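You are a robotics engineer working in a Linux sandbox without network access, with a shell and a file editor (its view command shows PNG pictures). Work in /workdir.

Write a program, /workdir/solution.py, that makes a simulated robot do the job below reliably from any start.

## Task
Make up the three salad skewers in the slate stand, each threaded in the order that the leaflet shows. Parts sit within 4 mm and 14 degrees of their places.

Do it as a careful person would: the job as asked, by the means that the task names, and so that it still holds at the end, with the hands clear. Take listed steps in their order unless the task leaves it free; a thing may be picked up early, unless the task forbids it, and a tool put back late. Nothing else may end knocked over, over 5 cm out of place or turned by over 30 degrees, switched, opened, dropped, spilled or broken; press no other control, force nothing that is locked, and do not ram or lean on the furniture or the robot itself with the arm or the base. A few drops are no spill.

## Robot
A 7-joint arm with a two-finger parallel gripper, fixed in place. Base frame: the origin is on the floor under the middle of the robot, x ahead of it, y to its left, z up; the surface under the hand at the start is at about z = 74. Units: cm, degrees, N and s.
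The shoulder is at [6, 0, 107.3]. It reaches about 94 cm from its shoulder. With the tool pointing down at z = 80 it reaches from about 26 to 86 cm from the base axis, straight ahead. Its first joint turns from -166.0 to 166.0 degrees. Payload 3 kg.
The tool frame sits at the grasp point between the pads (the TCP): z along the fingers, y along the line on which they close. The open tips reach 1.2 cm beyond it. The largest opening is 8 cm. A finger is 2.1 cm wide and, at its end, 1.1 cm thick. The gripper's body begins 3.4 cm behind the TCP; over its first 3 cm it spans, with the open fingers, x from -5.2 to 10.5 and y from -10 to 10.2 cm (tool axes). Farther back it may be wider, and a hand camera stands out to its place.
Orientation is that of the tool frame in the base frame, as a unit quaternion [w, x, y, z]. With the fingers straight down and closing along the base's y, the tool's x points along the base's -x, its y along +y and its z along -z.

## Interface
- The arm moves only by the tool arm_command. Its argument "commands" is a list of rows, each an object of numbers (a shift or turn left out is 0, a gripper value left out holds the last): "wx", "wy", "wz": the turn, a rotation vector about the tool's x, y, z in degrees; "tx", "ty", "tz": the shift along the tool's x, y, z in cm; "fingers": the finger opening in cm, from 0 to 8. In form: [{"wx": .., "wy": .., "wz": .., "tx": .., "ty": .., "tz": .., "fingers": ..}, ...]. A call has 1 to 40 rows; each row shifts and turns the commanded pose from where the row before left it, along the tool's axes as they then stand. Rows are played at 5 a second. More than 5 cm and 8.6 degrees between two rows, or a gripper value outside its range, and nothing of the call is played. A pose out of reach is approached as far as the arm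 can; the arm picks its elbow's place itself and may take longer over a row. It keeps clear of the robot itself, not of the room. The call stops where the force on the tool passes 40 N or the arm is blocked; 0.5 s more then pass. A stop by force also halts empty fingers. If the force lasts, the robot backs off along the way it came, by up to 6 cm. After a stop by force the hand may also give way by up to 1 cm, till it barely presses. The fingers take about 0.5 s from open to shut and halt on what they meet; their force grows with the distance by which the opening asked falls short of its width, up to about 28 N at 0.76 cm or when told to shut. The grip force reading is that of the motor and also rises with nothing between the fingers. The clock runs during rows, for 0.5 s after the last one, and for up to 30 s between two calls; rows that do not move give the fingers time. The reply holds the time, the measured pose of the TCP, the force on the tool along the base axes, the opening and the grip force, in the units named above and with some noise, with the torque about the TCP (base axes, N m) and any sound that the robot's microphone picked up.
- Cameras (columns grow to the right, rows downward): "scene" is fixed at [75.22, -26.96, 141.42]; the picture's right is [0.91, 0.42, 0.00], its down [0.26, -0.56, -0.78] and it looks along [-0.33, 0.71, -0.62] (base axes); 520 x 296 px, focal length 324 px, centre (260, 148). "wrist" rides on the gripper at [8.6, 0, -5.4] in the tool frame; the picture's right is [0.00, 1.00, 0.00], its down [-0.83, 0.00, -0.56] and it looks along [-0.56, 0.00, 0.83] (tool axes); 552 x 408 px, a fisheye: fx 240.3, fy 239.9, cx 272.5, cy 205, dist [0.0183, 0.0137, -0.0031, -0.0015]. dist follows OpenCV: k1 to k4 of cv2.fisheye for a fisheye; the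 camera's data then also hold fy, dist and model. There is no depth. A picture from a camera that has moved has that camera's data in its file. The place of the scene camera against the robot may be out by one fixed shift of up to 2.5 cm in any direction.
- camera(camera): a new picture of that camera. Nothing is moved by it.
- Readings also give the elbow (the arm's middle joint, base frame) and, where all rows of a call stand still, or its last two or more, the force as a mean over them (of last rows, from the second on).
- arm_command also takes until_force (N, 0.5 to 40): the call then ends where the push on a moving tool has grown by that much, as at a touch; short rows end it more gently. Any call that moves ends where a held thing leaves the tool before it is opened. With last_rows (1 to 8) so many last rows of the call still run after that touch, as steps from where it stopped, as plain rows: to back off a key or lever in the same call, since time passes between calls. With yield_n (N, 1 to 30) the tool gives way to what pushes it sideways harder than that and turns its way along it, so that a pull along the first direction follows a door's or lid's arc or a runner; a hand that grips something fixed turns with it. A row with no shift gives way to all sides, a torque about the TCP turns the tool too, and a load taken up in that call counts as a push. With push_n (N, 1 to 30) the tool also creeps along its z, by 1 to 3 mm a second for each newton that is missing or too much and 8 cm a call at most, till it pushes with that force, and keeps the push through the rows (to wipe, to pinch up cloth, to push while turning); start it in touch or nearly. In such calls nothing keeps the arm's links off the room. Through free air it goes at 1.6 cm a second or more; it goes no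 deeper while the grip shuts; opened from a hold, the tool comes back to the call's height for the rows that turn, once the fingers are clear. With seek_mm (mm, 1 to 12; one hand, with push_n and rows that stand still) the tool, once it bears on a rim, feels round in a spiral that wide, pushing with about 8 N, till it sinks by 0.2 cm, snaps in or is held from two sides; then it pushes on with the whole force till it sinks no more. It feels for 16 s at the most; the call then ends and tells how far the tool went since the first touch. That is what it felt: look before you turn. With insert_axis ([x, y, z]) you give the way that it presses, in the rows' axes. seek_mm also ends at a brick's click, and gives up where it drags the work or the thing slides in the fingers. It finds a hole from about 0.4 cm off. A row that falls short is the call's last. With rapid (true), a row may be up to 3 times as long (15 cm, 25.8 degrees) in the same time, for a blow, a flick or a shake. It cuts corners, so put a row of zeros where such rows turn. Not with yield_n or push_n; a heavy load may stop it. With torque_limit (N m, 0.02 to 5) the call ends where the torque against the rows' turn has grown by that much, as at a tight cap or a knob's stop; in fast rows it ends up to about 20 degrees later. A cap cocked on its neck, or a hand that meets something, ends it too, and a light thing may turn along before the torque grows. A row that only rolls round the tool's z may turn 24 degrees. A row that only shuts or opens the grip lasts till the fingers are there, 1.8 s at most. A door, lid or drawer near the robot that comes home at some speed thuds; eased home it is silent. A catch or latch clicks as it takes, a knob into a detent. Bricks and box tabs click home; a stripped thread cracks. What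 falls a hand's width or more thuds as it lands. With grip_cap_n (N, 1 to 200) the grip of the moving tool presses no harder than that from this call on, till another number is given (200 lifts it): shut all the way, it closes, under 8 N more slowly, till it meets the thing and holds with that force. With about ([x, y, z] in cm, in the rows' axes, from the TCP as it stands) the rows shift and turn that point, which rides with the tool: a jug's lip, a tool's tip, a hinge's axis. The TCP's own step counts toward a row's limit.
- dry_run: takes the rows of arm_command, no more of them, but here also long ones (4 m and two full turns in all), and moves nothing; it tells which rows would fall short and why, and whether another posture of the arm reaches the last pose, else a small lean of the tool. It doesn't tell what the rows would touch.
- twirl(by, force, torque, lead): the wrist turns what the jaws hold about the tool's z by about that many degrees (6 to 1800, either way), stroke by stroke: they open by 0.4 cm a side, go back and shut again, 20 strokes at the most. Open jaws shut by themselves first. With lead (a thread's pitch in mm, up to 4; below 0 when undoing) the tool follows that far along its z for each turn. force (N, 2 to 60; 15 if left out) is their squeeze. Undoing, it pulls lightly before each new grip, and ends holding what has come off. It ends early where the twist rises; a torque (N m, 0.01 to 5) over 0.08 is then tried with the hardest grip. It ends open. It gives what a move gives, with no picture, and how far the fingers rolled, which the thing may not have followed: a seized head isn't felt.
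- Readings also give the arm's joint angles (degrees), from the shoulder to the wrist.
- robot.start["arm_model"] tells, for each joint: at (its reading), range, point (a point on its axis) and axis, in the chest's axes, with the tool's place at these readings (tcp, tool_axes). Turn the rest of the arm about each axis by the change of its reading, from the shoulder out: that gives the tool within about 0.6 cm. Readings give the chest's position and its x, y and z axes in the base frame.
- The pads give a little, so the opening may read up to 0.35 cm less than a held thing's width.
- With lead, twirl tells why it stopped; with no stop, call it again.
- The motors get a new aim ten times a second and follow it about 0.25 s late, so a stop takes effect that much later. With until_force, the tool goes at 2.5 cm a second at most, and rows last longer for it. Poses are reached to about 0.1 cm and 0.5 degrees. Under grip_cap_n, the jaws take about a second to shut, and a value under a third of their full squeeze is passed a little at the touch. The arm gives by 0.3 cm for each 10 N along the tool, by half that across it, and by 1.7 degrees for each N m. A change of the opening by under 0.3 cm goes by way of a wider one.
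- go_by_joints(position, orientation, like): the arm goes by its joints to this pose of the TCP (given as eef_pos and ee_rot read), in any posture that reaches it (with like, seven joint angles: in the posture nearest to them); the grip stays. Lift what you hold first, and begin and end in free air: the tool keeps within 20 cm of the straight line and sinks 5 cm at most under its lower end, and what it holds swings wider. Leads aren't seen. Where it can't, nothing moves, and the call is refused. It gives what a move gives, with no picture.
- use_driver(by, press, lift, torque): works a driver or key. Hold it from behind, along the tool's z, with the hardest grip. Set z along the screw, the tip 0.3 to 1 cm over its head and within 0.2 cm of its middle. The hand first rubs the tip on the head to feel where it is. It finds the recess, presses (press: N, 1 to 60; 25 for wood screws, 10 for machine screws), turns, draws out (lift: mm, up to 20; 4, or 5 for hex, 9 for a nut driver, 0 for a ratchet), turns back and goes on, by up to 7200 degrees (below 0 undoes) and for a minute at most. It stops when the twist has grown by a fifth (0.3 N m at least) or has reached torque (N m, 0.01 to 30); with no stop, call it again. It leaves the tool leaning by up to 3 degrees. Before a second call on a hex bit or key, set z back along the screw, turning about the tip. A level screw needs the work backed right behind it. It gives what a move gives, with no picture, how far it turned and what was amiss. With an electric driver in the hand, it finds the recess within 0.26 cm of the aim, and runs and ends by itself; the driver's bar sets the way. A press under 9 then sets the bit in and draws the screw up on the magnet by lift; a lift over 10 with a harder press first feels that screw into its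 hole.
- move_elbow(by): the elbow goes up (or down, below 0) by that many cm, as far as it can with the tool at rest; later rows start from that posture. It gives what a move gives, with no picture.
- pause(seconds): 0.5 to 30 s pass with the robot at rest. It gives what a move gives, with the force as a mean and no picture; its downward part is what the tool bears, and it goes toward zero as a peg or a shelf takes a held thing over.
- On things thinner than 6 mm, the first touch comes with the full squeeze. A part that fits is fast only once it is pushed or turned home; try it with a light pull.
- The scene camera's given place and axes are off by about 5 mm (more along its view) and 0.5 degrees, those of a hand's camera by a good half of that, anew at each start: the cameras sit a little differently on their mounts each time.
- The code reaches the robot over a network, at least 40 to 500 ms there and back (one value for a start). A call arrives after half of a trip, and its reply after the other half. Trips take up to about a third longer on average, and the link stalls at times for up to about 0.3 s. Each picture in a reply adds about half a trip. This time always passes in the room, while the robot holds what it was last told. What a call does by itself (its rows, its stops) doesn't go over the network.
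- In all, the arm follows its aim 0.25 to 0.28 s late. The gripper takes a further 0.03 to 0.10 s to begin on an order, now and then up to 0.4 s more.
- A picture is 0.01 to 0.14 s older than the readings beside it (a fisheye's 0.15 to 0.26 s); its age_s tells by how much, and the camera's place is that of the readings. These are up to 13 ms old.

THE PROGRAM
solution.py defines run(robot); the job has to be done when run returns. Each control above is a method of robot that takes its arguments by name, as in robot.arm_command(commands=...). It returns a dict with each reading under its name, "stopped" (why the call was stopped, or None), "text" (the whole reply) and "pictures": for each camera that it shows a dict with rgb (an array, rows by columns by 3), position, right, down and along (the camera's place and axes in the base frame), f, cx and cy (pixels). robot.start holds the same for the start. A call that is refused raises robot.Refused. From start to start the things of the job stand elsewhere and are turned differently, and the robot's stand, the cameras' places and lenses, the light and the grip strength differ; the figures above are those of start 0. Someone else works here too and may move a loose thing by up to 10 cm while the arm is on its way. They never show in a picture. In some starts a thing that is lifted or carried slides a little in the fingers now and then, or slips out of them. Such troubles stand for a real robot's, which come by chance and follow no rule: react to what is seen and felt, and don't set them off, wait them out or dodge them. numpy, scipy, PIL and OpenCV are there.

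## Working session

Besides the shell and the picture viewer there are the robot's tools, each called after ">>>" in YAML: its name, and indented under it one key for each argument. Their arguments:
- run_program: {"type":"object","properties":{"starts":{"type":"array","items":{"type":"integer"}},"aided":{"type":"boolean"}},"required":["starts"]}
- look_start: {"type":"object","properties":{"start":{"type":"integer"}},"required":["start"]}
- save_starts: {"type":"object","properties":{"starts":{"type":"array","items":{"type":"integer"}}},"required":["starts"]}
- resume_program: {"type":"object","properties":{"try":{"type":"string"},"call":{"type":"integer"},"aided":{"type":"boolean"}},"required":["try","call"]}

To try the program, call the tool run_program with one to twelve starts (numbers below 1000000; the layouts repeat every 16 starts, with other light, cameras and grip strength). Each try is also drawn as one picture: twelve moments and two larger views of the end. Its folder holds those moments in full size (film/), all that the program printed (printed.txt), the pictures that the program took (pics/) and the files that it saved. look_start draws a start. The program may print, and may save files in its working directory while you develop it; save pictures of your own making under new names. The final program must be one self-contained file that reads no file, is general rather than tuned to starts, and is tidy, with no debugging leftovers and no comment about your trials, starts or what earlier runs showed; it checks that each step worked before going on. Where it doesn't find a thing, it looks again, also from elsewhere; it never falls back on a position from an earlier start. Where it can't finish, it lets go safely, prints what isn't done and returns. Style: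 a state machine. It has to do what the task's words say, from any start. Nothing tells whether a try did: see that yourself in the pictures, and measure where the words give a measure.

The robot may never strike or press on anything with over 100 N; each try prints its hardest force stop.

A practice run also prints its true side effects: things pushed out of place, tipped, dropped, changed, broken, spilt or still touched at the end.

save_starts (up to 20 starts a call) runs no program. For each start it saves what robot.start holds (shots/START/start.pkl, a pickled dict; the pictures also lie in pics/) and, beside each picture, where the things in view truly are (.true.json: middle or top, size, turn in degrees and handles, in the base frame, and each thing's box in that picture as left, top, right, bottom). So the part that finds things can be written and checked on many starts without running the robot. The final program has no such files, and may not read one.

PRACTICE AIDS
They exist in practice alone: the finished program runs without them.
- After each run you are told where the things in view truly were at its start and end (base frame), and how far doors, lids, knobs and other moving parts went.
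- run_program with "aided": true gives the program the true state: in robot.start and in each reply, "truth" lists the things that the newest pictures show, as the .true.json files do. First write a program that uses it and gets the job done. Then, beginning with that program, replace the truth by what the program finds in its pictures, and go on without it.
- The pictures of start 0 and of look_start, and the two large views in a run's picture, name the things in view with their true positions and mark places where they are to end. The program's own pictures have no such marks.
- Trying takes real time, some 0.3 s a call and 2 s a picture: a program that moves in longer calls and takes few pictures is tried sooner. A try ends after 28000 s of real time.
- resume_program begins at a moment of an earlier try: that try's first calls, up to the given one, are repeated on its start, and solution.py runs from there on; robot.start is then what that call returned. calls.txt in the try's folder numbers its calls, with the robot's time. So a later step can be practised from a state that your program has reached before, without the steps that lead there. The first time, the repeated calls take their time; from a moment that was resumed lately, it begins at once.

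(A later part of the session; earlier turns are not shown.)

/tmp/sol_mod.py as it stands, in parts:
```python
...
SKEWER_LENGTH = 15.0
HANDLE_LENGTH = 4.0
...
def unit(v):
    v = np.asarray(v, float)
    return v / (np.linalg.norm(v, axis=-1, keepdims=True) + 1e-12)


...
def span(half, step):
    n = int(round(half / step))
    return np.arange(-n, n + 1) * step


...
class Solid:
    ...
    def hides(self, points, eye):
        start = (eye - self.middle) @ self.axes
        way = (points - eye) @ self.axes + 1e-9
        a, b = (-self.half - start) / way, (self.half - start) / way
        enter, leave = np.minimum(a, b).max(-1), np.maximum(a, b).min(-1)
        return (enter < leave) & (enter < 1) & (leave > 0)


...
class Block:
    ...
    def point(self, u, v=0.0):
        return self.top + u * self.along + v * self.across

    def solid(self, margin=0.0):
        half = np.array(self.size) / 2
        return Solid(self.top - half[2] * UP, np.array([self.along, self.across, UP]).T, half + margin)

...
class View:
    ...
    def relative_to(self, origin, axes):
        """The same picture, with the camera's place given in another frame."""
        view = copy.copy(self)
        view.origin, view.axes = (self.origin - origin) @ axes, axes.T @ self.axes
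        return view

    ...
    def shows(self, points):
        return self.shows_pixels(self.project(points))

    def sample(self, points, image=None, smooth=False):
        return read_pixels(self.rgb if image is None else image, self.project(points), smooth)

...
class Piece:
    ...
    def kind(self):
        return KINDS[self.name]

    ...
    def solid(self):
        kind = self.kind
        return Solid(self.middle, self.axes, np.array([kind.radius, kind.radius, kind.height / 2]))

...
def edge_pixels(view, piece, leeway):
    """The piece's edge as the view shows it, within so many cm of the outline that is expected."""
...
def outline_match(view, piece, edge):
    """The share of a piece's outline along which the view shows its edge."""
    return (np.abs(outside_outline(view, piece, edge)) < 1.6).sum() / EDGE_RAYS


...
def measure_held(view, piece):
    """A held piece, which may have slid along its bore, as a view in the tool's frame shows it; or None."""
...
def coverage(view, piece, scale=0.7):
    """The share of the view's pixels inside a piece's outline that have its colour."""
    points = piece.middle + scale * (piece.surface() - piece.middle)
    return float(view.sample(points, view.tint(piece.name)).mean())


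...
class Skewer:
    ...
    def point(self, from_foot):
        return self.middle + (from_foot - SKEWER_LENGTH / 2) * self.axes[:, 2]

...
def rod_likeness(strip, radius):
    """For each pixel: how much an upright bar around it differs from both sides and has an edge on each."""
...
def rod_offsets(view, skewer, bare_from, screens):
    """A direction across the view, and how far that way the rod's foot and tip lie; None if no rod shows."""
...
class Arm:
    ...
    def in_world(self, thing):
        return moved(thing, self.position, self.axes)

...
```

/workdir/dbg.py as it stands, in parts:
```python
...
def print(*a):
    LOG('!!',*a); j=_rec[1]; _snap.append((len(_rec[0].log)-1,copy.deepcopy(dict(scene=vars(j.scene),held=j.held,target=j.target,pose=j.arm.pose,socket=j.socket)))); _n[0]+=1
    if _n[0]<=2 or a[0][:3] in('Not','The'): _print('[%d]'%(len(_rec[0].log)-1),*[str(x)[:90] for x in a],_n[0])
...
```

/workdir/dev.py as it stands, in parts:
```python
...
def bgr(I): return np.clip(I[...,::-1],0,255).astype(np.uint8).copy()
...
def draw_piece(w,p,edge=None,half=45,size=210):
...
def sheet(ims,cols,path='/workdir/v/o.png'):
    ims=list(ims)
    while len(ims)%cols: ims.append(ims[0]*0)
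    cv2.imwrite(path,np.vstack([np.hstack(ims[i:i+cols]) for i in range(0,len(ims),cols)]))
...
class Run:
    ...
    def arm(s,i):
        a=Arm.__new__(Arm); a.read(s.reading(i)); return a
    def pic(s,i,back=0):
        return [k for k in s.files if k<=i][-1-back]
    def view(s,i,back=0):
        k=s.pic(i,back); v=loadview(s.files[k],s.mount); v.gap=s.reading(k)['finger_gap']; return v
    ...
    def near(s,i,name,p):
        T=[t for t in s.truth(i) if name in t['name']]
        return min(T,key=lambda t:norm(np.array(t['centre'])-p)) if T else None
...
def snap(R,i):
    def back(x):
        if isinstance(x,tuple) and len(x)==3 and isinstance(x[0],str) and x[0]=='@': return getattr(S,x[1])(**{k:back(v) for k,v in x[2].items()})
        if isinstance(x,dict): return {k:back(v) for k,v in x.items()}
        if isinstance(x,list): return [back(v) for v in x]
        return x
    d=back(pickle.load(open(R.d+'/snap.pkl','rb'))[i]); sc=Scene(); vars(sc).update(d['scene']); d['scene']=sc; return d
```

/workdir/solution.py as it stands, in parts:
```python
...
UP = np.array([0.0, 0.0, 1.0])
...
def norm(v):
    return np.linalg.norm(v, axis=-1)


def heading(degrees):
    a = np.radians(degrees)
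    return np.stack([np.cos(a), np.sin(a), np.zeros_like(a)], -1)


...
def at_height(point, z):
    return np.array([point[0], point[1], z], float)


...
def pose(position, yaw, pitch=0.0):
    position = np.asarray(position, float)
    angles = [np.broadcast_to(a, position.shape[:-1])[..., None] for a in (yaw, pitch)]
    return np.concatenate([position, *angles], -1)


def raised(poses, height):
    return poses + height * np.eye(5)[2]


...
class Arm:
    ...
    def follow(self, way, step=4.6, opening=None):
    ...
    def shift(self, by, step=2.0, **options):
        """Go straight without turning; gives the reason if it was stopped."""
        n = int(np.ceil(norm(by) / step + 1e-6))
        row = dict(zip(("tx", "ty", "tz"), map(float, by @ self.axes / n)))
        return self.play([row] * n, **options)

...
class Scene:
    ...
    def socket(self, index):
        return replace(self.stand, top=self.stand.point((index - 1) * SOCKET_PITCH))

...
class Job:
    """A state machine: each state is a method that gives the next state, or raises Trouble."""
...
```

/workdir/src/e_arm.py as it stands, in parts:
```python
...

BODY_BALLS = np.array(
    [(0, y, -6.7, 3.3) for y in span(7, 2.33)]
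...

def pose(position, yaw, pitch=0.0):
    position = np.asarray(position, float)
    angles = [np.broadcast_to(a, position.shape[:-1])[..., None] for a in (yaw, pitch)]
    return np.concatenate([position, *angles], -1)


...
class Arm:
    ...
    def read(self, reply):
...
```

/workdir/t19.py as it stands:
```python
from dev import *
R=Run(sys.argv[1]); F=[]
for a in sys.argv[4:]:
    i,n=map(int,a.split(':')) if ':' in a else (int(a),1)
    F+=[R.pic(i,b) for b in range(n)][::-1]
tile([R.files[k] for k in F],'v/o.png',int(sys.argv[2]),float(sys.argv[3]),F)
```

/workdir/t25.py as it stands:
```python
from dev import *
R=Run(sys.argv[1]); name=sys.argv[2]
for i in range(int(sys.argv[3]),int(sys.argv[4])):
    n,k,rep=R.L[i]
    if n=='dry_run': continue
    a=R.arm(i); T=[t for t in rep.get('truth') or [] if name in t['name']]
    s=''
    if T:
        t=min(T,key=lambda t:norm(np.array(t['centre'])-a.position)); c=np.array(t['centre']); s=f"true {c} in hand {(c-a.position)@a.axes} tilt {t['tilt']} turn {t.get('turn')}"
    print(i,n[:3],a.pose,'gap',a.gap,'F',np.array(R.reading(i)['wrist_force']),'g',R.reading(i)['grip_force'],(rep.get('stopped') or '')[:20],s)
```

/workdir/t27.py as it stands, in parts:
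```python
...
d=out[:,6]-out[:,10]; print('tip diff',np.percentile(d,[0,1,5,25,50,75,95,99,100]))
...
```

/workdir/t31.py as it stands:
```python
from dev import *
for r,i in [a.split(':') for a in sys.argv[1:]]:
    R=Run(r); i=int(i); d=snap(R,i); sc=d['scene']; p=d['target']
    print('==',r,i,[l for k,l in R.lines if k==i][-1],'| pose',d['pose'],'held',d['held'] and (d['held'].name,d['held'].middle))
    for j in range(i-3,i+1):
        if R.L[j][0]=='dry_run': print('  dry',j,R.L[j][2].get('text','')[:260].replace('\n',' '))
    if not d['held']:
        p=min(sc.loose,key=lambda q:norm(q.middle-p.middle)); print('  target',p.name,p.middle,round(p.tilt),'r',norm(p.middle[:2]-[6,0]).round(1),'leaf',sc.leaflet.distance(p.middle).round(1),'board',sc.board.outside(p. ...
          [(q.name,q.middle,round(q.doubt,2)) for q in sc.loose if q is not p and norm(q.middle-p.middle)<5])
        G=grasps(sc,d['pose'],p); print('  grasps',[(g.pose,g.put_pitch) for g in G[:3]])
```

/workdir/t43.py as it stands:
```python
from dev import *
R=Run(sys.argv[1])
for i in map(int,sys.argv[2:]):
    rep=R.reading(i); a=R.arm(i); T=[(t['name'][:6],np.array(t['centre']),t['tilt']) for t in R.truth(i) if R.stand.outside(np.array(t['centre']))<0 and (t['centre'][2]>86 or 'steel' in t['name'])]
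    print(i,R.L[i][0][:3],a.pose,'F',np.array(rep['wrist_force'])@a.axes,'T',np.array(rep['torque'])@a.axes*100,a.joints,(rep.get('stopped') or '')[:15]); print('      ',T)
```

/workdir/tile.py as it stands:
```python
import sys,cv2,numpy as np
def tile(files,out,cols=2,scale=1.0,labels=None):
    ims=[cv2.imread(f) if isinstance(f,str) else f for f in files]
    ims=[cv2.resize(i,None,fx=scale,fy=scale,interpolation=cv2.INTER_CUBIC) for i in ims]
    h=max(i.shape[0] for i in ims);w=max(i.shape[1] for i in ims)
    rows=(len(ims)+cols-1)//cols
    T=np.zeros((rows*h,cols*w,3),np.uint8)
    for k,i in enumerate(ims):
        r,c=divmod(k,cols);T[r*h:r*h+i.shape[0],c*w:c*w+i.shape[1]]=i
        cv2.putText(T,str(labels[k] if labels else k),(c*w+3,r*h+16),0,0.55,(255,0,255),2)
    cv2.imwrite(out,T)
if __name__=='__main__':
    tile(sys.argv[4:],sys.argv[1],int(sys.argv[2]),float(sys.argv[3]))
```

>>> run_program:
  starts: [0]
  aided: true

```text
start 0: the program ran to its end; ended at 358 s after 105 calls; force stops 0; side effects: none; picture: runs/021_start0/film.png
truly, at the start (base frame, cm): steel skewer middle [12.4, 61.1, 82.5], turned 69.0 degrees; steel skewer middle [14.0, 65.3, 82.5], turned 69.0 degrees; steel skewer middle [15.6, 69.5, 82.5], turned 69.0 degrees; cucumber chunk middle [55.6, 50.1, 75.9], turned -80.0 degrees; cheese cube middle [79.0, 36.8, 75.0], turned 164.0 degrees; cherry tomato middle [54.7, 39.3, 76.3], turned -171.0 degrees; carrot chunk middle [50.8, 14.7, 74.6], turned -68.0 degrees; black olive middle [49.4, 41.1, 76.2], turned -125.0 degrees; carrot chunk middle [63.3, 12.8, 74.6], turned -3.0 degrees; cherry tomato middle [45.6, 34.4, 76.3], turned -79.0 degrees; cucumber chunk middle [72.0, 48.1, 74.7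], turned 110.0 degrees; black olive middle [42.9, 24.3, 75.0], turned 156.0 degrees; cheese cube middle [41.9, 54.2, 75.0], turned 12.0 degrees; cheese cube middle [55.9, 18.4, 76.2], turned -35.0 degrees; black olive middle [55.9, 27.8, 76.2], turned 175.0 degrees; carrot chunk middle [39.3, 28.4, 75.2], turned -42.0 degrees
truly, at the end (base frame, cm): steel skewer middle [16.3, 67.3, 82.5], turned 79.0 degrees; steel skewer middle [16.7, 71.5, 82.5], turned 78.0 degrees; cucumber chunk middle [55.6, 50.1, 75.9], turned -80.0 degrees; cheese cube middle [79.0, 36.8, 75.0], turned 164.0 degrees; cherry tomato middle [54.7, 39.3, 76.3], turned -171.0 degrees; carrot chunk middle [50.8, 14.7, 74.6], turned -68.0 degrees; black olive middle [49.4, 41.1, 76.2], turned -125.0 degrees; carrot chunk middle [63.3, 12.8, 74.6], turned -3.0 degrees; cherry tomato middle [45.6, 34.4, 76.3], turned -79.0 degrees; cucumber chunk middle [72.0, 48.1, 74.7], turned 110.0 degrees; black olive middle [42.9, 24.3, 75.0], turned 156.0 degrees; cheese cube middle [41.9, 54.2, 75.0], turned 12.0 degrees; cheese cube middle [55.9, 18.4, 76.2], turned -35.0 degrees; black olive middle [55.9, 27.8, 76.2], turned 175.0 degrees; carrot chunk middle [39.3, 28.4, 75.2], turned -42.0 degrees; cucumber chunk middle [63.3, 46.9, 75.9], turned -99.0 degrees
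69 85 [(0, 4.08, True), (2, 1.66, False), (3, 1.89, True), (4, 1.62, True), (5, 2.02, True), (7, 1.97, True), (-3, 1.58, False), (-4, 1.43, False), (-5, 1.47, False)]
69 82 [(0, 1.64, False), (2, 1.57, True), (3, 1.6, False), (4, 1.43, False), (5, 1.51, False), (7, 1.61, False), (-3, 1.55, False), (-4, 1.62, False), (-5, 1.41, False)]
69 79.5 [(0, 1.45, False), (2, 1.47, False), (3, 1.51, False), (4, 1.54, False), (5, 1.7, False), (7, 1.49, False), (-3, 1.47, False), (-4, 1.36, False), (-5, 1.56, False)]
249 82 [(0, 1.59, False), (1.5, 3.23, True), (2.5, 3.04, True), (3.5, 1.59, False), (5, 1.52, False), (-2.5, 1.66, False)]
```

```bash
cd /workdir && cat src/*.py > solution.py && cat >> solution.py <<'E'

LOG=lambda *a:None
def run(robot):
    job=Job(robot); arm=job.arm; state=job.find_stand
    while not job.scene.planted[0]: state=state()
    rod=job.scene.socket(0).top; Y=job.scene.stand.yaw+90; f=heading(Y); l=heading(Y+90)
    def where():
        r=robot.pause(seconds=0.5); T=[t for t in r['truth'] if 'steel' in t['name'] and norm((np.array(t['centre'])-rod)[:2])<1.5]
        return (np.array(T[0]['centre'])-rod)@f if T else np.nan
    print('rest',where())
    for yaw,far,zs,ys in ((Y,8,(85,82,79.8),(0,2,3,4,5,7,-3,-4,-5)),(Y+170,12.5,(82,),(0,2,3,4,6,-3))):
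        arm.follow([pose(at_height(arm.position,100),arm.pose[3]),pose(at_height(rod-far*f,100),yaw)],opening=2)
        for z in zs:
            out=[]
            for y in ys:
                arm.follow([pose(at_height(rod-far*f-y*l,z),yaw)],step=2)
                s=arm.shift((far-1.5)*f,0.25,until_force=1.5)
                out.append((y,round(float((rod-arm.position)@f),2),bool(s),round(float(where()),2)))
                arm.follow([pose(at_height(rod-far*f-y*l,z),yaw)],step=2)
            print(round(yaw),z,out)
E
python t43.py 019_start33 503 504 505 506 507 | cut -c1-250; grep -n -B3 -A5 '!!' runs/019_start33/dbg.txt | cut -c1-160; cat /tmp/t38a.txt
```

```text
503 dry [28.82 39.7  80.4  75.21  4.9 ] F [ 0.03  0.39 -0.81] T [-1.93  0.51  0.17] [ 53.2  17.    5.9 147.6  -2.1  10.7 -14.4] 
       [('steel ', array([21.2, 63.7, 82.5]), 0), ('steel ', array([26.9, 58. , 82.5]), 0), ('black ', array([15.3, 68.9, 87. ]), 2)]
504 arm [ 28.66  38.52  79.75  80.05 -20.1 ] F [ 0.06 -0.21  0.02] T [-2.61 -3.76  2.25] [ 58.9  22.    2.2 133.  -10.5  44.5 -10.2] 
       [('steel ', array([21.2, 63.7, 82.5]), 0), ('steel ', array([26.9, 58. , 82.5]), 0), ('black ', array([15.3, 68.9, 87. ]), 2)]
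505 cam [ 28.66  38.52  79.75  80.05 -20.1 ] F [ 0.06 -0.21  0.02] T [-2.61 -3.76  2.25] [ 58.9  22.    2.2 133.  -10.5  44.5 -10.2] 
       [('steel ', array([21.2, 63.7, 82.5]), 0), ('black ', array([15.3, 68.9, 87. ]), 2)]
506 arm [ 28.74  38.57  76.22  80.08 -20.09] F [0.04 0.28 0.33] T [ 2.68  2.61 -0.1 ] [ 60.8  27.4   0.2 131.7 -10.3  40.4 -10. ] stopped in row 
       [('steel ', array([21.2, 63.7, 82.5]), 0), ('black ', array([15.3, 68.9, 87. ]), 2)]
507 arm [ 28.74  38.56  76.21  80.05 -20.1 ] F [ 0.27  0.26 -0.01] T [-1.85  0.35 -0.68] [ 60.8  27.4   0.2 131.7 -10.3  40.4 -10. ] stopped in row 
       [('steel ', array([21.2, 63.7, 82.5]), 0), ('black ', array([15.3, 68.9, 87. ]), 2)]
73-[496 p109] check 0.99
74-[502 p111] piece cheese [28.79 38.91 75.  ] 0.00 2 2.00
75-[504 p111] grasp [ 28.73  38.56  75.77  80.14 -20.  ] 2.60 nan
76:[507 p112] !! take_piece: the fingers met something beside the cheese
77-[515 p114] piece cheese [28.76 38.8  75.  ] 0.00 2 2.00
78-[517 p114] grasp [ 28.68  38.3   75.6   80.4  -10.  ] 2.60 nan
79-[528 p117] rod [-0.03  0.05 12.66] held [-0.56 -0.    0.45] [-0.02 -0.02  0.11] [ 0.2 -0.  -1.1]
80-[537 p117] feel 0.00 0.00 0.00 3.67 3.60
81-[540 p118] check 1.00
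--
92-[598 p130] inspect cheese -0.03 0.01 -0.15
93-[604 p132] top match 0.93
94-[604 p132] inspect tomato -0.03 0.08 -0.10
95:[605 p132] !! The three skewers are made up.
```

>>> run_program:
  starts: [2]
  aided: true

```text
start 2: the program ran to its end; ended at 406 s after 211 calls; force stops 0; side effects: none; picture: runs/022_start2/film.png
truly, at the start (base frame, cm): steel skewer middle [9.5, 71.8, 82.5], turned 11.0 degrees; steel skewer middle [13.9, 72.6, 82.5], turned 11.0 degrees; steel skewer middle [18.3, 73.5, 82.5], turned 11.0 degrees; cucumber chunk middle [54.9, 16.1, 75.9], turned 70.0 degrees; cheese cube middle [45.5, 53.5, 75.0], turned -128.0 degrees; cherry tomato middle [75.1, 35.8, 75.1], turned -163.0 degrees; carrot chunk middle [23.3, 67.8, 74.6], turned -1.0 degrees; black olive middle [14.7, 48.5, 75.0], turned 75.0 degrees; carrot chunk middle [50.9, 44.4, 75.8], turned -163.0 degrees; cherry tomato middle [37.3, 55.6, 75.1], turned 167.0 degrees; cucumber chunk middle [35.3, 33.2, 75.9], turned -160.0 degrees; black olive middle [60.2, 44.8, 76.2], turned -57.0 degrees; cheese cube middle [65.1, 33.1, 76.2], turned -140.0 degrees; cheese cube middle [43.2, 49.3, 75.0], turned 172.0 degrees; black olive middle [25.7, 32.5, 75.0], turned 118.0 degrees; carrot chunk middle [38.2, 23.4, 75.3], turned 126.0 degrees
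truly, at the end (base frame, cm): steel skewer middle [19.1, 58.7, 82.5], turned 135.0 degrees; steel skewer middle [13.9, 72.7, 82.5], turned 11.0 degrees; steel skewer middle [18.3, 73.5, 82.5], turned 11.0 degrees; cherry tomato middle [75.1, 35.8, 75.1], turned -163.0 degrees; carrot chunk middle [23.3, 67.8, 74.6], turned -1.0 degrees; black olive middle [14.7, 48.5, 75.0], turned 75.0 degrees; cherry tomato middle [37.3, 55.6, 75.1], turned 167.0 degrees; cheese cube middle [65.1, 33.1, 76.2], turned -140.0 degrees; black olive middle [25.7, 32.5, 75.0], turned 118.0 degrees; cucumber chunk middle [61.0, 51.8, 74.7], turned 69.0 degrees; cherry tomato middle [67.9, 42.7, 75.1], turned 1.0 degrees; slate stand middle [24.8, 53.0, 75.7], turned -45.0 degrees; white skewer holder middle [13.9, 72.7, 75.7], turned 11.0 degrees; vegetable terrine middle [-17.3, 87.3, 76.5], turned -45.0 degrees; black terrine tray middle [-17.3, 87.3, 74.4], turned -45.0 degrees
rest -0.04686921620413309
45 85 [(0, 4.72, True, 0.24), (2, 3.01, True, 0.24), (3, 3.46, True, 0.24), (4, 3.96, True, 0.24), (5, 4.21, True, 0.24), (7, 4.06, True, 0.17), (-3, 2.91, True, 0.17), (-4, 3.14, True, 0.17), (-5, 3.56, True, 0.24)]
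45 82 [(0, 4.9, True, 0.24), (2, 4.66, True, 0.24), (3, 4.84, True, 0.24), (4, 4.99, True, 0.24), (5, 5.06, True, 0.24), (7, 5.04, True, 0.17), (-3, 4.4, True, 0.24), (-4, 4.66, True, 0.24), (-5, 4.65, True, 0.24)]
45 79.8 [(0, 5.05, True, 0.24), (2, 5.0, True, 0.24), (3, 5.15, True, 0.24), (4, 5.2, True, 0.24), (5, 5.2, True, 0.24), (7, 5.05, True, 0.24), (-3, 4.97, True, 0.17), (-4, 4.94, True, 0.24), (-5, 4.93, True, 0.24)]
215 82 [(0, 3.77, True, 0.24), (2, 4.64, True, 0.24), (3, 5.24, True, 0.24), (4, 5.51, True, 0.24), (6, 5.75, True, 0.24), (-3, 10.12, True, 0.24)]
```

```bash
cd /workdir && cat src/*.py > solution.py && cat >> solution.py <<'E'

LOG=lambda *a:None
def run(robot):
    job=Job(robot); arm=job.arm; state=job.find_stand
    while not job.scene.planted[0]: state=state()
    rod=job.scene.socket(0).top; Y=job.scene.stand.yaw+90; f=heading(Y); l=heading(Y+90)
    arm.follow([pose(at_height(arm.position,100),arm.pose[3]),pose(at_height(rod,100),Y)],opening=0.5)
    for y in (3.5,5,7,9,10.5,-5,-8):
        out=[]
        for x in (-4.6,-3.5,-2,0,2,3.5,4.6):
            arm.follow([pose(at_height(rod+x*f-y*l,88.3),Y)],step=2)
            s=arm.shift(-8*UP,0.3,until_force=1.5)
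            out.append('%5.1f%s'%(arm.position[2]-90,'' if s else '*'))
            if y==5 and x==-4.6: robot.camera(camera='scene')
            arm.follow([raised(arm.pose,88.3-arm.pose[2])],step=2)
        print('y %5.1f'%y,*out)
    for yaw,name in ((Y-90,'+y'),(Y+90,'-y')):
      arm.follow([pose(at_height(arm.position,100),arm.pose[3]),pose(at_height(rod-14*f,100),yaw)])
      for z in (85,82,79,77):
        out=[]
        for y in (0,3,-3):
            arm.follow([pose(at_height(rod-14*f-y*l,z),yaw)],step=2)
            s=arm.shift(6.5*f,0.25,until_force=1.5)
            out.append((y,round(float((rod-arm.position)@f),2),bool(s)))
            arm.follow([pose(at_height(rod-14*f-y*l,z),yaw)],step=2)
        print(name,z,out)
E
cat /tmp/t38a.txt
```

```text
Counter({'right direct': 79, 'move right direct': 71}) 678.6718649864197
```

>>> run_program:
  starts: [2]
  aided: true

```text
start 2: the program ran to its end; ended at 619 s after 300 calls; force stops 0; side effects: none; picture: runs/023_start2/film.png
truly, at the start (base frame, cm): steel skewer middle [9.5, 71.8, 82.5], turned 11.0 degrees; steel skewer middle [13.9, 72.6, 82.5], turned 11.0 degrees; steel skewer middle [18.3, 73.5, 82.5], turned 11.0 degrees; cucumber chunk middle [54.9, 16.1, 75.9], turned 70.0 degrees; cheese cube middle [45.5, 53.5, 75.0], turned -128.0 degrees; cherry tomato middle [75.1, 35.8, 75.1], turned -163.0 degrees; carrot chunk middle [23.3, 67.8, 74.6], turned -1.0 degrees; black olive middle [14.7, 48.5, 75.0], turned 75.0 degrees; carrot chunk middle [50.9, 44.4, 75.8], turned -163.0 degrees; cherry tomato middle [37.3, 55.6, 75.1], turned 167.0 degrees; cucumber chunk middle [35.3, 33.2, 75.9], turned -160.0 degrees; black olive middle [60.2, 44.8, 76.2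], turned -57.0 degrees; cheese cube middle [65.1, 33.1, 76.2], turned -140.0 degrees; cheese cube middle [43.2, 49.3, 75.0], turned 172.0 degrees; black olive middle [25.7, 32.5, 75.0], turned 118.0 degrees; carrot chunk middle [38.2, 23.4, 75.3], turned 126.0 degrees
truly, at the end (base frame, cm): steel skewer middle [12.8, 61.1, 82.5], turned 145.0 degrees; steel skewer middle [14.3, 73.2, 82.5], turned 11.0 degrees; steel skewer middle [18.3, 73.6, 82.5], turned 11.0 degrees; cucumber chunk middle [54.9, 16.1, 75.9], turned 70.0 degrees; cheese cube middle [45.5, 53.5, 75.0], turned -128.0 degrees; cherry tomato middle [75.1, 35.8, 75.1], turned -163.0 degrees; carrot chunk middle [23.3, 67.8, 74.6], turned -1.0 degrees; black olive middle [15.1, 48.8, 75.0], turned 75.0 degrees; carrot chunk middle [50.9, 44.4, 75.8], turned -163.0 degrees; cherry tomato middle [37.3, 55.6, 75.1], turned 167.0 degrees; black olive middle [60.2, 44.8, 76.2], turned -57.0 degrees; cheese cube middle [65.1, 33.1, 76.2], turned -140.0 degrees; cucumber chunk middle [61.0, 51.8, 74.7], turned 69.0 degrees; cherry tomato middle [67.9, 42.7, 75.1], turned 1.0 degrees; slate stand middle [19.3, 56.6, 75.7], turned -35.0 degrees; white skewer holder middle [13.9, 72.7, 75.7], turned 11.0 degrees
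y   3.5  -6.7  -4.5  -3.1  -2.8  -3.2  -5.1  -7.7
y   5.0  -5.6  -3.8  -2.9  -2.3  -2.8  -4.2  -7.1
y   7.0  -6.1  -4.1  -3.1  -2.5  -3.0  -3.5  -7.9
y   9.0  -9.9*  -7.8  -3.5  -3.4  -3.4  -9.8*  -9.8*
y  10.5  -9.8*  -9.8*  -9.8*  -7.7  -9.8*  -9.8*  -9.8*
y  -5.0  -1.8  -1.6  -1.7  -1.8  -1.6  -3.4  -3.0
y  -8.0  -1.5  -1.7  -1.8  -3.4  -7.8  -4.2  -3.2
+y 85 [(0, 7.62, False), (3, 7.45, False), (-3, 12.29, True)]
+y 82 [(0, 7.55, False), (3, 7.56, False), (-3, 12.47, True)]
+y 79 [(0, 7.55, False), (3, 7.59, False), (-3, 12.51, True)]
+y 77 [(0, 8.39, True), (3, 12.36, True), (-3, 12.71, True)]
-y 85 [(0, 7.59, False), (3, 7.48, False), (-3, 12.41, True)]
-y 82 [(0, 7.58, False), (3, 7.48, False), (-3, 11.75, True)]
-y 79 [(0, 7.57, False), (3, 7.63, False), (-3, 12.64, True)]
-y 77 [(0, 8.29, True), (3, 12.01, True), (-3, 12.71, True)]
```

```bash
cd /workdir && python - <<'E'
p='src/e_arm.py'; s=open(p).read()
a=s.index('BODY_BALLS = '); b=s.index('def pose(')
s=s[:a]+'''BODY_BALLS = np.array(                                                  # x, y, z and radius in the tool frame
    [(0, y, -7.5, 5.3) for y in (-5.7, 5.7)] + [(0, y, -6.7, 3.3) for y in (-1.5, 0, 1.5)]      # housing
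    + [(x, y, -4.4, 1.0) for x in (-1.2, 1.2) for y in (-9, -1.5, 0, 1.5, 9)]                   # its face
    + [(x, 0, z, 1.8) for x in (4, 6.3, 8.8) for z in (-5.6, -8.0)]                             # camera
    + [(-3.6, y, z, 1.8) for y in (-0.7, 0.7) for z in (-5.4, -7.5)]                            # box on its back
    + [(x, -7.5, -13, 2.6) for x in (-1.3, 1.3)] + [(0, 8.5, -11.3, 2.0)]                       # handle and plug
    + [(0, 0, z, 4.7) for z in (-12, -16, -20)])                                                # last link


'''+s[b:]
open(p,'w').write(s)
E
python t31.py 019_start33:507 | cut -c1-420; python t19.py 019_start33 3 1 502:2 505:1; python t25.py 019_start33 cheese 504 510 | cut -c1-220
```

```text
== 019_start33 507 !! take_piece: the fingers met something beside the cheese | pose [ 28.74  38.56  76.21  80.05 -20.1 ] held None
  target cheese [28.79 38.91 75.  ] 0 r 45.1 leaf 34.5 board 1.9 stand 13.3 [('olive', array([27.6 , 41.39, 75.  ]), np.float64(0.28))]
  grasps [(array([ 28.73,  38.56,  75.77,  80.14, -20.  ]), np.float64(nan)), (array([ 28.74,  38.63,  75.8 ,  80.14, -25.  ]), np.float64(nan)), (array([28.74, 38.66, 76.63, 80.14, -5.  ]), np.float64(nan))]
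504 arm [ 28.66  38.52  79.75  80.05 -20.1 ] gap 4.02 F [ 0.2 -0.1  0. ] g 0.1  true [28.7 38.7 75. ] in hand [-1.81  0.    4.4 ] tilt 0 turn None
505 cam [ 28.66  38.52  79.75  80.05 -20.1 ] gap 4.02 F [ 0.2 -0.1  0. ] g 0.1  true [28.7 38.7 75. ] in hand [-1.81  0.    4.4 ] tilt 0 turn None
506 arm [ 28.74  38.57  76.22  80.08 -20.09] gap 2.62 F [-0.3 -0.1 -0.3] g 0.0 stopped in row 10: t true [28.7 38.7 75. ] in hand [-0.53  0.07  1.1 ] tilt 0 turn None
507 arm [ 28.74  38.56  76.21  80.05 -20.1 ] gap 2.61 F [-0.3 -0.2  0.1] g 0.0 stopped in row 2: th true [28.7 38.7 75. ] in hand [-0.54  0.07  1.09] tilt 0 turn None
508 arm [ 28.73  38.56  76.21  80.05 -20.1 ] gap 2.61 F [-0.9  0.7  0.6] g 0.0  true [28.7 38.7 75. ] in hand [-0.54  0.06  1.09] tilt 0 turn None
509 arm [ 28.67  38.55  94.19  80.05 -19.95] gap 2.61 F [ 0.5 -1.2  0.2] g 0.0  true [28.7 38.7 75. ] in hand [-6.69  0.03 17.99] tilt 0 turn None
```

View /workdir/v/o.png

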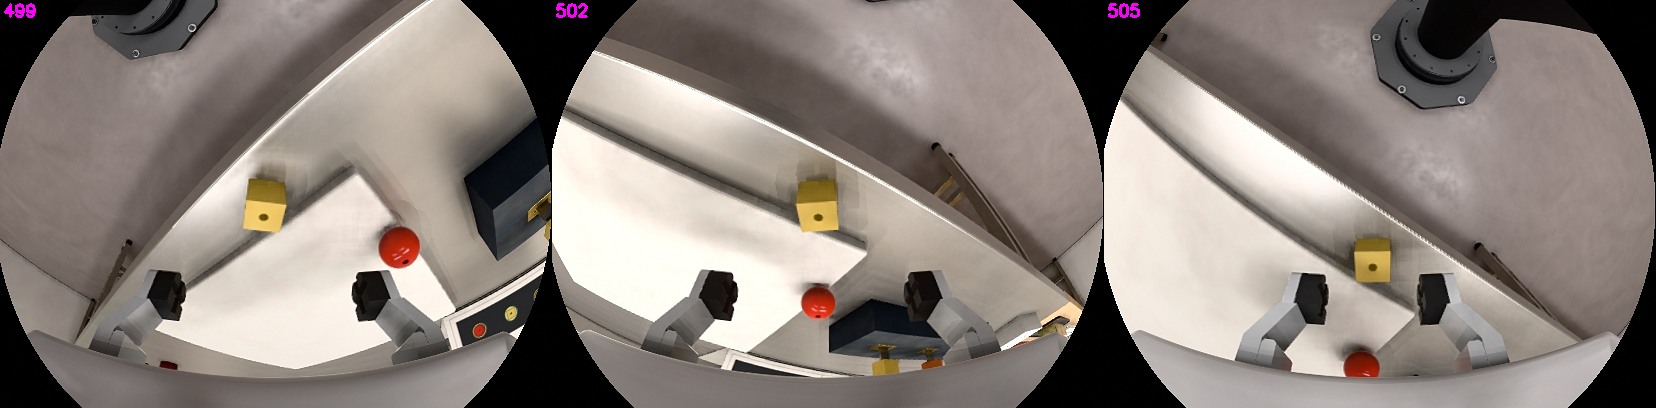

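```bash
cd /workdir && cat > t44.py <<'E'
from dev import *
S.LOG=lambda *a:None
ims=[]
for r,i in (('019_start35',583),('019_start45',358)):
    R=Run(r); d=snap(R,i); p=d['target']; v=R.view(i); e=edge_pixels(v,p,0.35)
    print(r,p.middle,R.near(i,p.name,p.middle)['centre'],outline_match(v,p,e),len(e),coverage(v,p),v.gap)
    ims.append(draw_piece(v,p,e,half=60,size=408)); ims.append(bgr(v.raw)[:,72:480])
R=Run('019_start36'); d=snap(R,578); print(d['held'].middle,d['socket'],d['pose'])
for b in (3,2,1,0): ims.append(bgr(R.view(578,b).raw)[:,72:480]); print(R.pic(578,b))
sheet(ims,4)
E
python t44.py; grep -n -B18 -A8 '!! plant' runs/019_start43/dbg.txt | cut -c1-150
```

```text
019_start35 [69.76 34.3  75.08] [69.9, 34.3, 75.0] 0.25 51 1.0 3.28
019_start45 [67.71 25.69 75.29] [30.3, 36.2, 74.7] 0.2833333333333333 47 0.9658849835395813 4.61
[0.09 0.   1.37] 1 [ 15.91  58.42  94.07  45.56 -14.66]
569
572
575
578
1-[47 p16] survey [('cheese', np.float64(0.0)), ('carrot', np.float64(0.0)), ('tomato', np.float64(0.01)), ('cheese', np.float64(0.01)), ('cheese', np
2-[75 p19] skewer [ 0.   -0.   13.34] [ 0.01 -0.12 -0.  ] [-0.01  0.22  0.  ]
3-[82 p19] feel 0.00 0.00 0.00 -0.08 2.35
4-[88 p19] feel 0.15 0.00 0.00 -0.00 2.35
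5-[99 p19] feel -0.15 0.00 0.00 -0.14 2.35
6-[104 p19] feel 0.00 0.12 0.00 -0.08 2.35
7-[115 p19] feel 0.00 -0.12 0.00 -0.00 2.35
8-[119 p19] feel 0.00 0.00 10.00 -0.10 2.35
9-[125 p19] feel 0.00 0.00 -10.00 0.01 2.35
10-[136 p19] feel 0.30 0.00 0.00 -0.02 2.35
11-[140 p19] feel -0.30 0.00 0.00 -0.07 2.35
12-[146 p19] feel 0.00 0.00 20.00 0.04 2.35
13-[157 p19] feel 0.00 0.00 -20.00 0.02 2.35
14-[162 p19] feel 0.45 0.00 0.00 -0.03 2.35
15-[170 p19] feel -0.45 0.00 0.00 -0.04 2.35
16:[171 p19] !! plant_skewer: the handle doesn't find its slot
17-[176 p20] skewer [ 0.01 -0.12 13.34] [ 0.   -0.01 -0.  ] [-0.01  0.15  0.  ]
18-[179 p20] feel 0.00 0.00 0.00 -0.07 2.35
19-[187 p20] feel 0.15 0.00 0.00 0.08 2.35
20-[198 p20] feel -0.15 0.00 0.00 -0.14 2.35
21-[203 p20] feel 0.00 0.12 0.00 -0.11 2.35
22-[207 p20] feel 0.00 -0.12 0.00 2.37 2.35
23-[231 p25] skewer [ 0.08 -0.   13.26] [ 0.   -0.01 -0.  ] [-0.02  0.3   0.  ]
24-[235 p25] feel 0.00 0.00 0.00 -0.04 2.35
```

View /workdir/v/o.png

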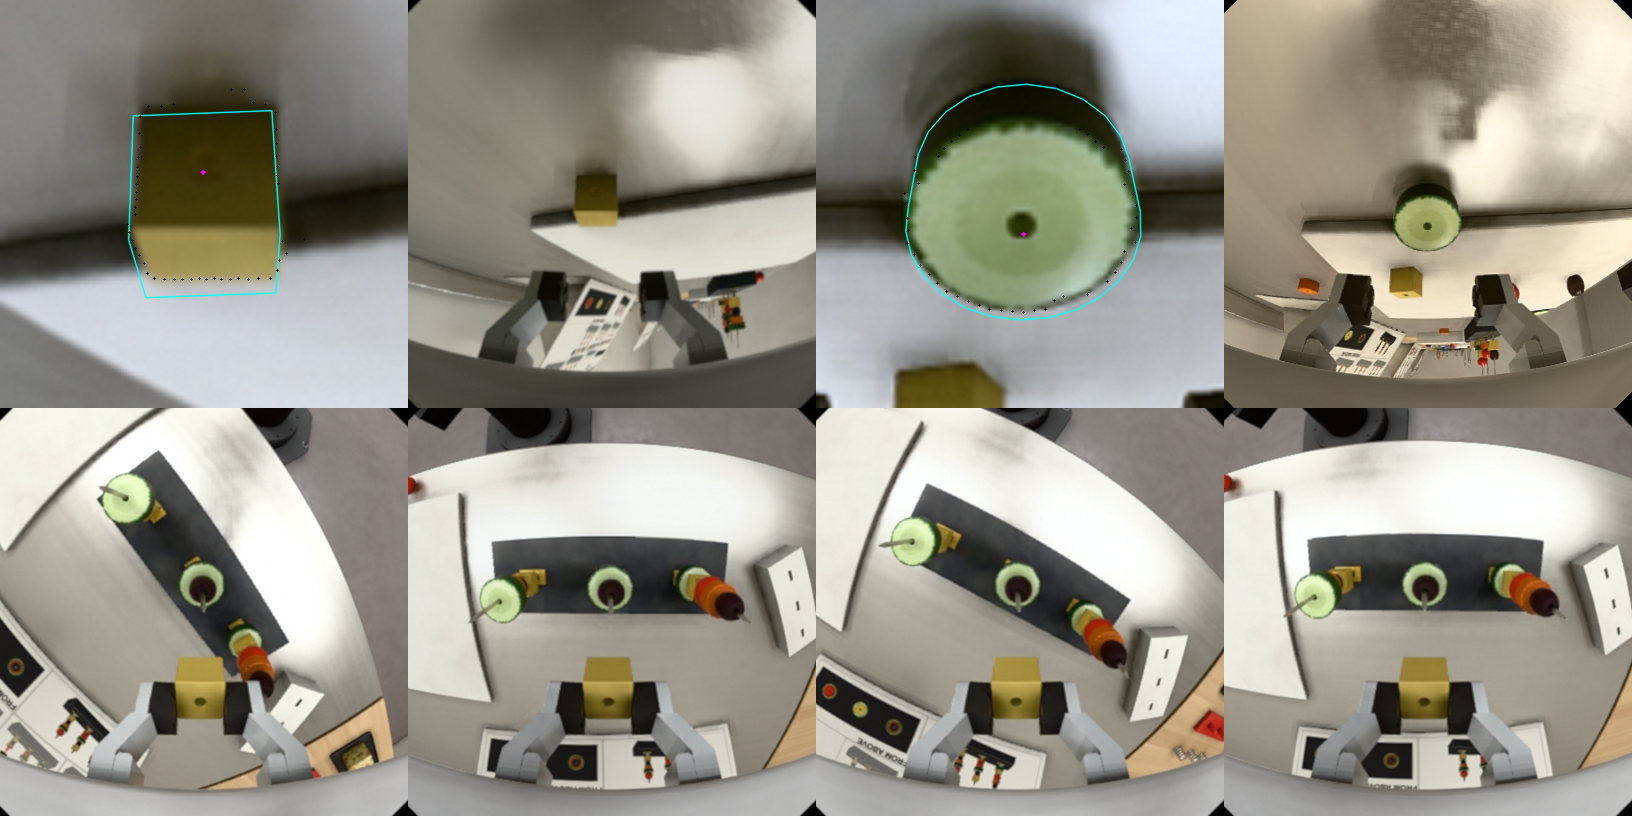

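```bash
cd /workdir && cat > t45.py <<'E'
from dev import *
S.LOG=lambda *a:None
R=Run('019_start36'); d=snap(R,578); sc=d['scene']; sk=sc.planted[1]; held=d['held']
bare=HANDLE_LENGTH+.3+sum(p.kind.height for p in sc.stacks[1]); print(bare,sk.tip,sk.foot)
stacked=[p.solid() for st in sc.stacks for p in st]; ims=[]
for b in (3,2,1,0):
    v=R.view(578,b); a=R.arm(R.pic(578,b)); scr=stacked+[a.in_world(held).solid()]
    print(rod_offsets(v,sk,bare,scr))
    side = unit(np.cross(sk.axes[:, 2], v.origin - sk.tip)); lengths = np.arange(bare, SKEWER_LENGTH - 0.7, 0.1); line = sk.point(lengths[:, None])
    seen=v.shows(line)
    for s in scr: seen&=~s.hides(line,v.origin)
    print(seen.sum(),len(seen))
    strip=v.sample(line[:,None]+span(1.8,.025)[:,None]*side,smooth=True); bar=rod_likeness(strip,6)
    ims.append(cv2.resize(np.vstack([bgr(strip),bgr(np.dstack([bar*255]*3))]),None,fx=2.7,fy=4))
    print('held',measure_held(v.relative_to(a.position,a.axes),held))
sheet(ims,4)
E
python t45.py | cut -c1-200; sed -n 17,50p runs/019_start43/dbg.txt | cut -c1-130; python t25.py 019_start43 steel 60 100 | cut -c1-200
```

```text
11.399999999999999 [14.   56.53 90.  ] [13.91 56.37 75.  ]
(array([ 0.99,  0.11, -0.01]), array([ 0.05, -0.3 ]))
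30 30
held Piece(name='cheese', middle=array([0.08, 0.11, 1.4 ]), axes=array([[ 0.01, -0.97,  0.26],
       [-1.  , -0.01,  0.  ],
       [-0.  , -0.26, -0.97]]), doubt=0.0, tries=1)
None
30 30
held Piece(name='cheese', middle=array([0.06, 0.04, 1.48]), axes=array([[-0.  , -0.97,  0.26],
       [-1.  ,  0.  ,  0.  ],
       [-0.  , -0.26, -0.97]]), doubt=0.0, tries=1)
None
30 30
held Piece(name='cheese', middle=array([0.06, 0.09, 1.5 ]), axes=array([[ 0.  , -0.97,  0.26],
       [-1.  ,  0.  ,  0.  ],
       [-0.  , -0.26, -0.97]]), doubt=0.0, tries=1)
(array([ 0.71, -0.71,  0.  ]), array([ 0.06, -0.02]))
30 30
held Piece(name='cheese', middle=array([0.05, 0.06, 1.53]), axes=array([[ 0.  , -0.97,  0.26],
       [-1.  , -0.  ,  0.  ],
       [-0.  , -0.26, -0.97]]), doubt=0.0, tries=1)
[176 p20] skewer [ 0.01 -0.12 13.34] [ 0.   -0.01 -0.  ] [-0.01  0.15  0.  ]
[179 p20] feel 0.00 0.00 0.00 -0.07 2.35
[187 p20] feel 0.15 0.00 0.00 0.08 2.35
[198 p20] feel -0.15 0.00 0.00 -0.14 2.35
[203 p20] feel 0.00 0.12 0.00 -0.11 2.35
[207 p20] feel 0.00 -0.12 0.00 2.37 2.35
[231 p25] skewer [ 0.08 -0.   13.26] [ 0.   -0.01 -0.  ] [-0.02  0.3   0.  ]
[235 p25] feel 0.00 0.00 0.00 -0.04 2.35
[241 p25] feel 0.15 0.00 0.00 -0.00 2.35
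[245 p25] feel -0.15 0.00 0.00 2.30 2.35
[272 p30] skewer [ 1.19  0.01 13.26] [ 0.01 -0.14 -0.01] [-0.03  0.38  0.01]
[276 p30] feel 0.00 0.00 0.00 -0.05 2.35
[280 p30] feel 0.15 0.00 0.00 -0.03 2.35
[285 p30] feel -0.15 0.00 0.00 -0.07 2.35
[290 p30] feel 0.00 0.12 0.00 -0.11 2.35
[299 p30] feel 0.00 -0.12 0.00 2.35 2.35
[313 p34] piece cucumber [43.86 58.26 74.7 ] 0.00 2 2.00
[315 p34] grasp [43.9  58.32 75.5  60.   -5.  ] 4.58 nan
[326 p37] rod [ 0.   -0.07 12.64] held [ 0.12 -0.    0.73] [-0.01 -0.05  0.12] [-0.01  0.    0.17]
[333 p37] feel 0.00 0.00 0.00 4.45 4.40
[336 p38] check 1.00
[342 p40] piece carrot [67.64 30.   75.85] 0.00 2 2.00
[345 p40] grasp [ 67.69  29.95  76.65 -45.    -5.  ] 3.80 nan
[355 p43] rod [-0.04 -0.02 12.65] held [-0.09  0.    0.92] [-0.01 -0.05  0.06] [ 0.   -0.   -0.04]
[357 p43] feel 0.00 0.00 0.00 4.60 4.50
[360 p44] check 1.00
[366 p46] piece cheese [60.3  27.02 76.2 ] 0.00 2 2.00
[369 p46] grasp [60.34 27.02 76.7  -2.32 -5.  ] 3.20 nan
[381 p49] rod [-0.02 -0.02 12.65] held [0.   0.   0.46] [-0.01 -0.02  0.07] [-0.04  0.    0.42]
[384 p49] feel 0.00 0.00 0.00 4.37 4.40
[387 p50] check 1.00
[393 p52] piece cheese [53.73 52.25 76.2 ] 0.00 2 2.00
[395 p52] grasp [53.76 52.28 76.7  42.96 -5.  ] 3.20 nan
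[405 p55] rod [ 0.04 -0.01 12.65] held [-0.01 -0.    0.63] [-0.   -0.    0.06] [ 0.08  0.   -0.88]
60 arm [11.77 69.11 92.34 68.4   0.09] gap 1.98 F [-0.9 -0.3  0.5] g 0.0  true [11.9 69.3 82.5] in hand [-0.21 -0.04  9.84] tilt 0 turn None
61 arm [11.94 69.21 92.35 68.24  0.09] gap 1.98 F [-0.3 -0.1  0.3] g 0.0  true [11.9 69.3 82.5] in hand [-0.05  0.08  9.85] tilt 0 turn None
62 arm [11.76 69.15 92.36 68.4   0.09] gap 1.98 F [-0.1 -0.4  0.4] g 0.0  true [11.9 69.3 82.5] in hand [-0.17 -0.06  9.86] tilt 0 turn None
63 arm [11.65 69.27 88.3  68.24  0.09] gap 1.98 F [-0.1  0.3 -1. ] g 0.0  true [11.9 69.3 82.5] in hand [-0.11 -0.21  5.8 ] tilt 0 turn None
64 arm [11.89 69.22 88.31 68.4   0.09] gap 1.98 F [-0.7  0.   0. ] g 0.1  true [11.9 69.3 82.5] in hand [-0.07  0.03  5.81] tilt 0 turn None
65 arm [11.84 69.12 88.33 68.4   0.09] gap 1.98 F [-0.1  0.4 -0.1] g 0.0  true [11.9 69.3 82.5] in hand [-0.18  0.02  5.83] tilt 0 turn None
66 arm [11.84 69.12 88.32 68.4   0.09] gap 1.98 F [ 0.1  0.9 -0.1] g 0.0  true [11.9 69.3 82.5] in hand [-0.18  0.02  5.82] tilt 0 turn None
67 arm [11.75 69.23 88.31 68.4   0.09] gap 1.98 F [ 0.  -0.3  0.1] g 0.1  true [11.9 69.3 82.5] in hand [-0.11 -0.11  5.81] tilt 0 turn None
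68 arm [11.89 69.23 88.22 68.4   0.09] gap 1.98 F [-0.7  0.4 -0.5] g 0.1  true [11.9 69.3 82.5] in hand [-0.06  0.02  5.72] tilt 0 turn None
69 arm [11.82 69.05 88.33 68.4   0.09] gap 1.98 F [0.8 0.2 0.1] g 0.1  true [11.9 69.3 82.5] in hand [-0.25  0.02  5.83] tilt 0 turn None
70 arm [11.86 69.17 88.33 68.4   0.09] gap 1.98 F [0.1 0.2 0. ] g 0.1  true [11.9 69.3 82.5] in hand [-0.13  0.02  5.83] tilt 0 turn None
71 arm [11.86 69.16 88.34 68.4   0.09] gap 0.2 F [-0.2 -0.4  0.5] g 42.1  true [11.9 69.3 82.5] in hand [-0.14  0.02  5.84] tilt 0 turn None
72 arm [11.96 69.26 93.25 68.24  0.09] gap 0.2 F [-0.3 -0.2 -0.2] g 40.9  true [12.  69.3 87.4] in hand [-0.04 -0.02  5.85] tilt 0 turn None
74 arm [ 25.88  65.65  96.58 124.05  -0.21] gap 0.2 F [-0.9  0.2 -0.4] g 41.0  true [25.9 65.7 90.8] in hand [-0.05 -0.06  5.78] tilt 0 turn None
75 cam [ 25.88  65.65  96.58 124.05  -0.21] gap 0.2 F [-0.9  0.2 -0.4] g 41.0  true [25.9 65.7 90.7] in hand [-0.05 -0.06  5.88] tilt 0 turn None
76 arm [ 26.09  65.65  92.03 123.95   0.51] gap 0.2 F [ 0.2 -0.1 -0.4] g 41.2  true [26.  65.8 86.2] in hand [-0.12 -0.01  5.83] tilt 0 turn None
77 arm [ 26.13  65.44  92.04 123.95   0.51] gap 0.2 F [-0.3  0.2 -0.2] g 41.0  true [26.1 65.5 86.2] in hand [-0.01 -0.01  5.84] tilt 0 turn None
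78 arm [ 25.99  65.47  91.91 124.05   0.51] gap 0.2 F [-0.9 -0.3 -0.2] g 41.1  true [26.  65.6 86.1] in hand [-0.05 -0.08  5.81] tilt 0 turn None
79 arm [ 26.14  65.47  92.06 124.05   0.46] gap 0.2 F [ 0.  -0.5 -0.3] g 41.2  true [26.1 65.6 86.2] in hand [-0.08 -0.03  5.86] tilt 0 turn None
80 arm [ 26.02  65.51  91.95 124.05   0.51] gap 0.2 F [ 0.2 -0.3  0.5] g 41.4  true [26.  65.6 86.1] in hand [-0.03 -0.04  5.85] tilt 0 turn None
81 arm [ 25.99  65.61  90.73 124.05   0.51] gap 0.2 F [ 0.2 -0.6  0.1] g 41.1 stopped in row 10: t true [25.9 65.7 84.9] in hand [-0.07  0.02  5.83] tilt 0 turn None
82 arm [ 25.99  65.62  90.73 124.05   0.51] gap 0.2 F [-0.7  0.5  0. ] g 40.8 stopped in row 3: th true [25.9 65.7 84.9] in hand [-0.06  0.03  5.83] tilt 0 turn None
83 arm [ 25.98  65.65  91.86 123.95   0.51] gap 0.2 F [-0.5  0.4 -0.4] g 41.1  true [25.9 65.7 86. ] in hand [-0.03  0.04  5.86] tilt 0 turn None
84 arm [ 25.88  65.69  92.07 123.95  -0.26] gap 0.2 F [-0.2 -0.3 -0.2] g 40.9  true [25.8 65.7 86.2] in hand [-0.08  0.06  5.87] tilt 0 turn None
85 arm [ 25.9   65.78  91.89 123.95  -0.15] gap 0.2 F [ 1.3  0.4 -0.6] g 40.8  true [25.9 65.8 86. ] in hand [-0.03 -0.02  5.89] tilt 0 turn None
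86 arm [ 25.91  65.8   92.03 123.95  -0.26] gap 0.2 F [ 0.6 -0.4  1.2] g 41.0  true [25.9 65.8 86.2] in hand [-0.03  0.01  5.83] tilt 0 turn None
87 arm [ 25.98  65.76  90.73 123.95  -0.26] gap 0.2 F [ 0.7 -0.3  1.4] g 40.5 stopped in row 10: t true [25.9 65.8 84.9] in hand [-0.1   0.04  5.83] tilt 0 turn None
88 arm [ 25.98  65.77  90.73 123.95  -0.15] gap 0.2 F [ 0.7  0.8 -0.2] g 41.2 stopped in row 3: th true [26.  65.8 84.9] in hand [-0.03 -0.04  5.83] tilt 0 turn None
89 arm [ 25.95  65.73  92.1  123.95  -0.26] gap 0.2 F [-0.5  0.8 -0.6] g 40.9  true [25.9 65.8 86.3] in hand [-0.11  0.    5.8 ] tilt 0 turn None
90 arm [ 26.09  65.45  92.02 123.95   0.06] gap 0.2 F [ 1.  -0.9 -0.2] g 40.8  true [26.1 65.5 86.2] in hand [-0.03  0.    5.82] tilt 0 turn None
91 arm [ 26.09  65.45  92.01 123.95   0.06] gap 0.2 F [ 0.7 -0.6  0.3] g 40.7  true [26.1 65.5 86.1] in hand [-0.03  0.    5.91] tilt 0 turn None
92 arm [ 25.95  65.38  91.89 124.05   0.11] gap 0.2 F [0.5 0.2 0.5] g 41.3  true [25.9 65.5 86. ] in hand [-0.12  0.02  5.89] tilt 0 turn None
93 arm [ 26.08  65.35  91.99 123.95   0.16] gap 0.2 F [0.2 0.7 0.1] g 40.8  true [26.1 65.4 86.2] in hand [-0.01 -0.01  5.79] tilt 0 turn None
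94 arm [ 25.98  65.49  92.07 124.05   0.16] gap 0.2 F [0.3 0.2 0.4] g 40.7  true [26.  65.6 86.2] in hand [-0.06 -0.05  5.87] tilt 0 turn None
95 arm [ 26.1   65.47  91.97 123.95   0.16] gap 0.2 F [ 0.6 -0.2  0.1] g 40.9  true [26.1 65.5 86.1] in hand [-0.01  0.01  5.87] tilt 0 turn None
96 arm [ 26.05  65.32  91.96 123.95   0.06] gap 0.2 F [ 0.2 -0.6  0.3] g 40.6  true [26.  65.4 86.1] in hand [-0.09  0.03  5.86] tilt 0 turn None
97 arm [ 25.96  65.45  91.91 124.05   0.16] gap 0.2 F [-0.2  0.2 -0.3] g 40.6  true [25.9 65.5 86.1] in hand [-0.06  0.05  5.81] tilt 0 turn None
98 arm [ 25.98  65.44  90.74 123.95   0.16] gap 0.2 F [0.1 0.2 0.5] g 41.1 stopped in row 9: th true [26.  65.5 84.9] in hand [-0.02 -0.02  5.84] tilt 0 turn None
99 arm [ 25.86  65.49  90.75 124.05   0.16] gap 0.2 F [-0.5  0.2  1.2] g 41.0 stopped in row 2: th true [25.9 65.6 84.9] in hand [-0.05 -0.06  5.85] tilt 0 turn None
```

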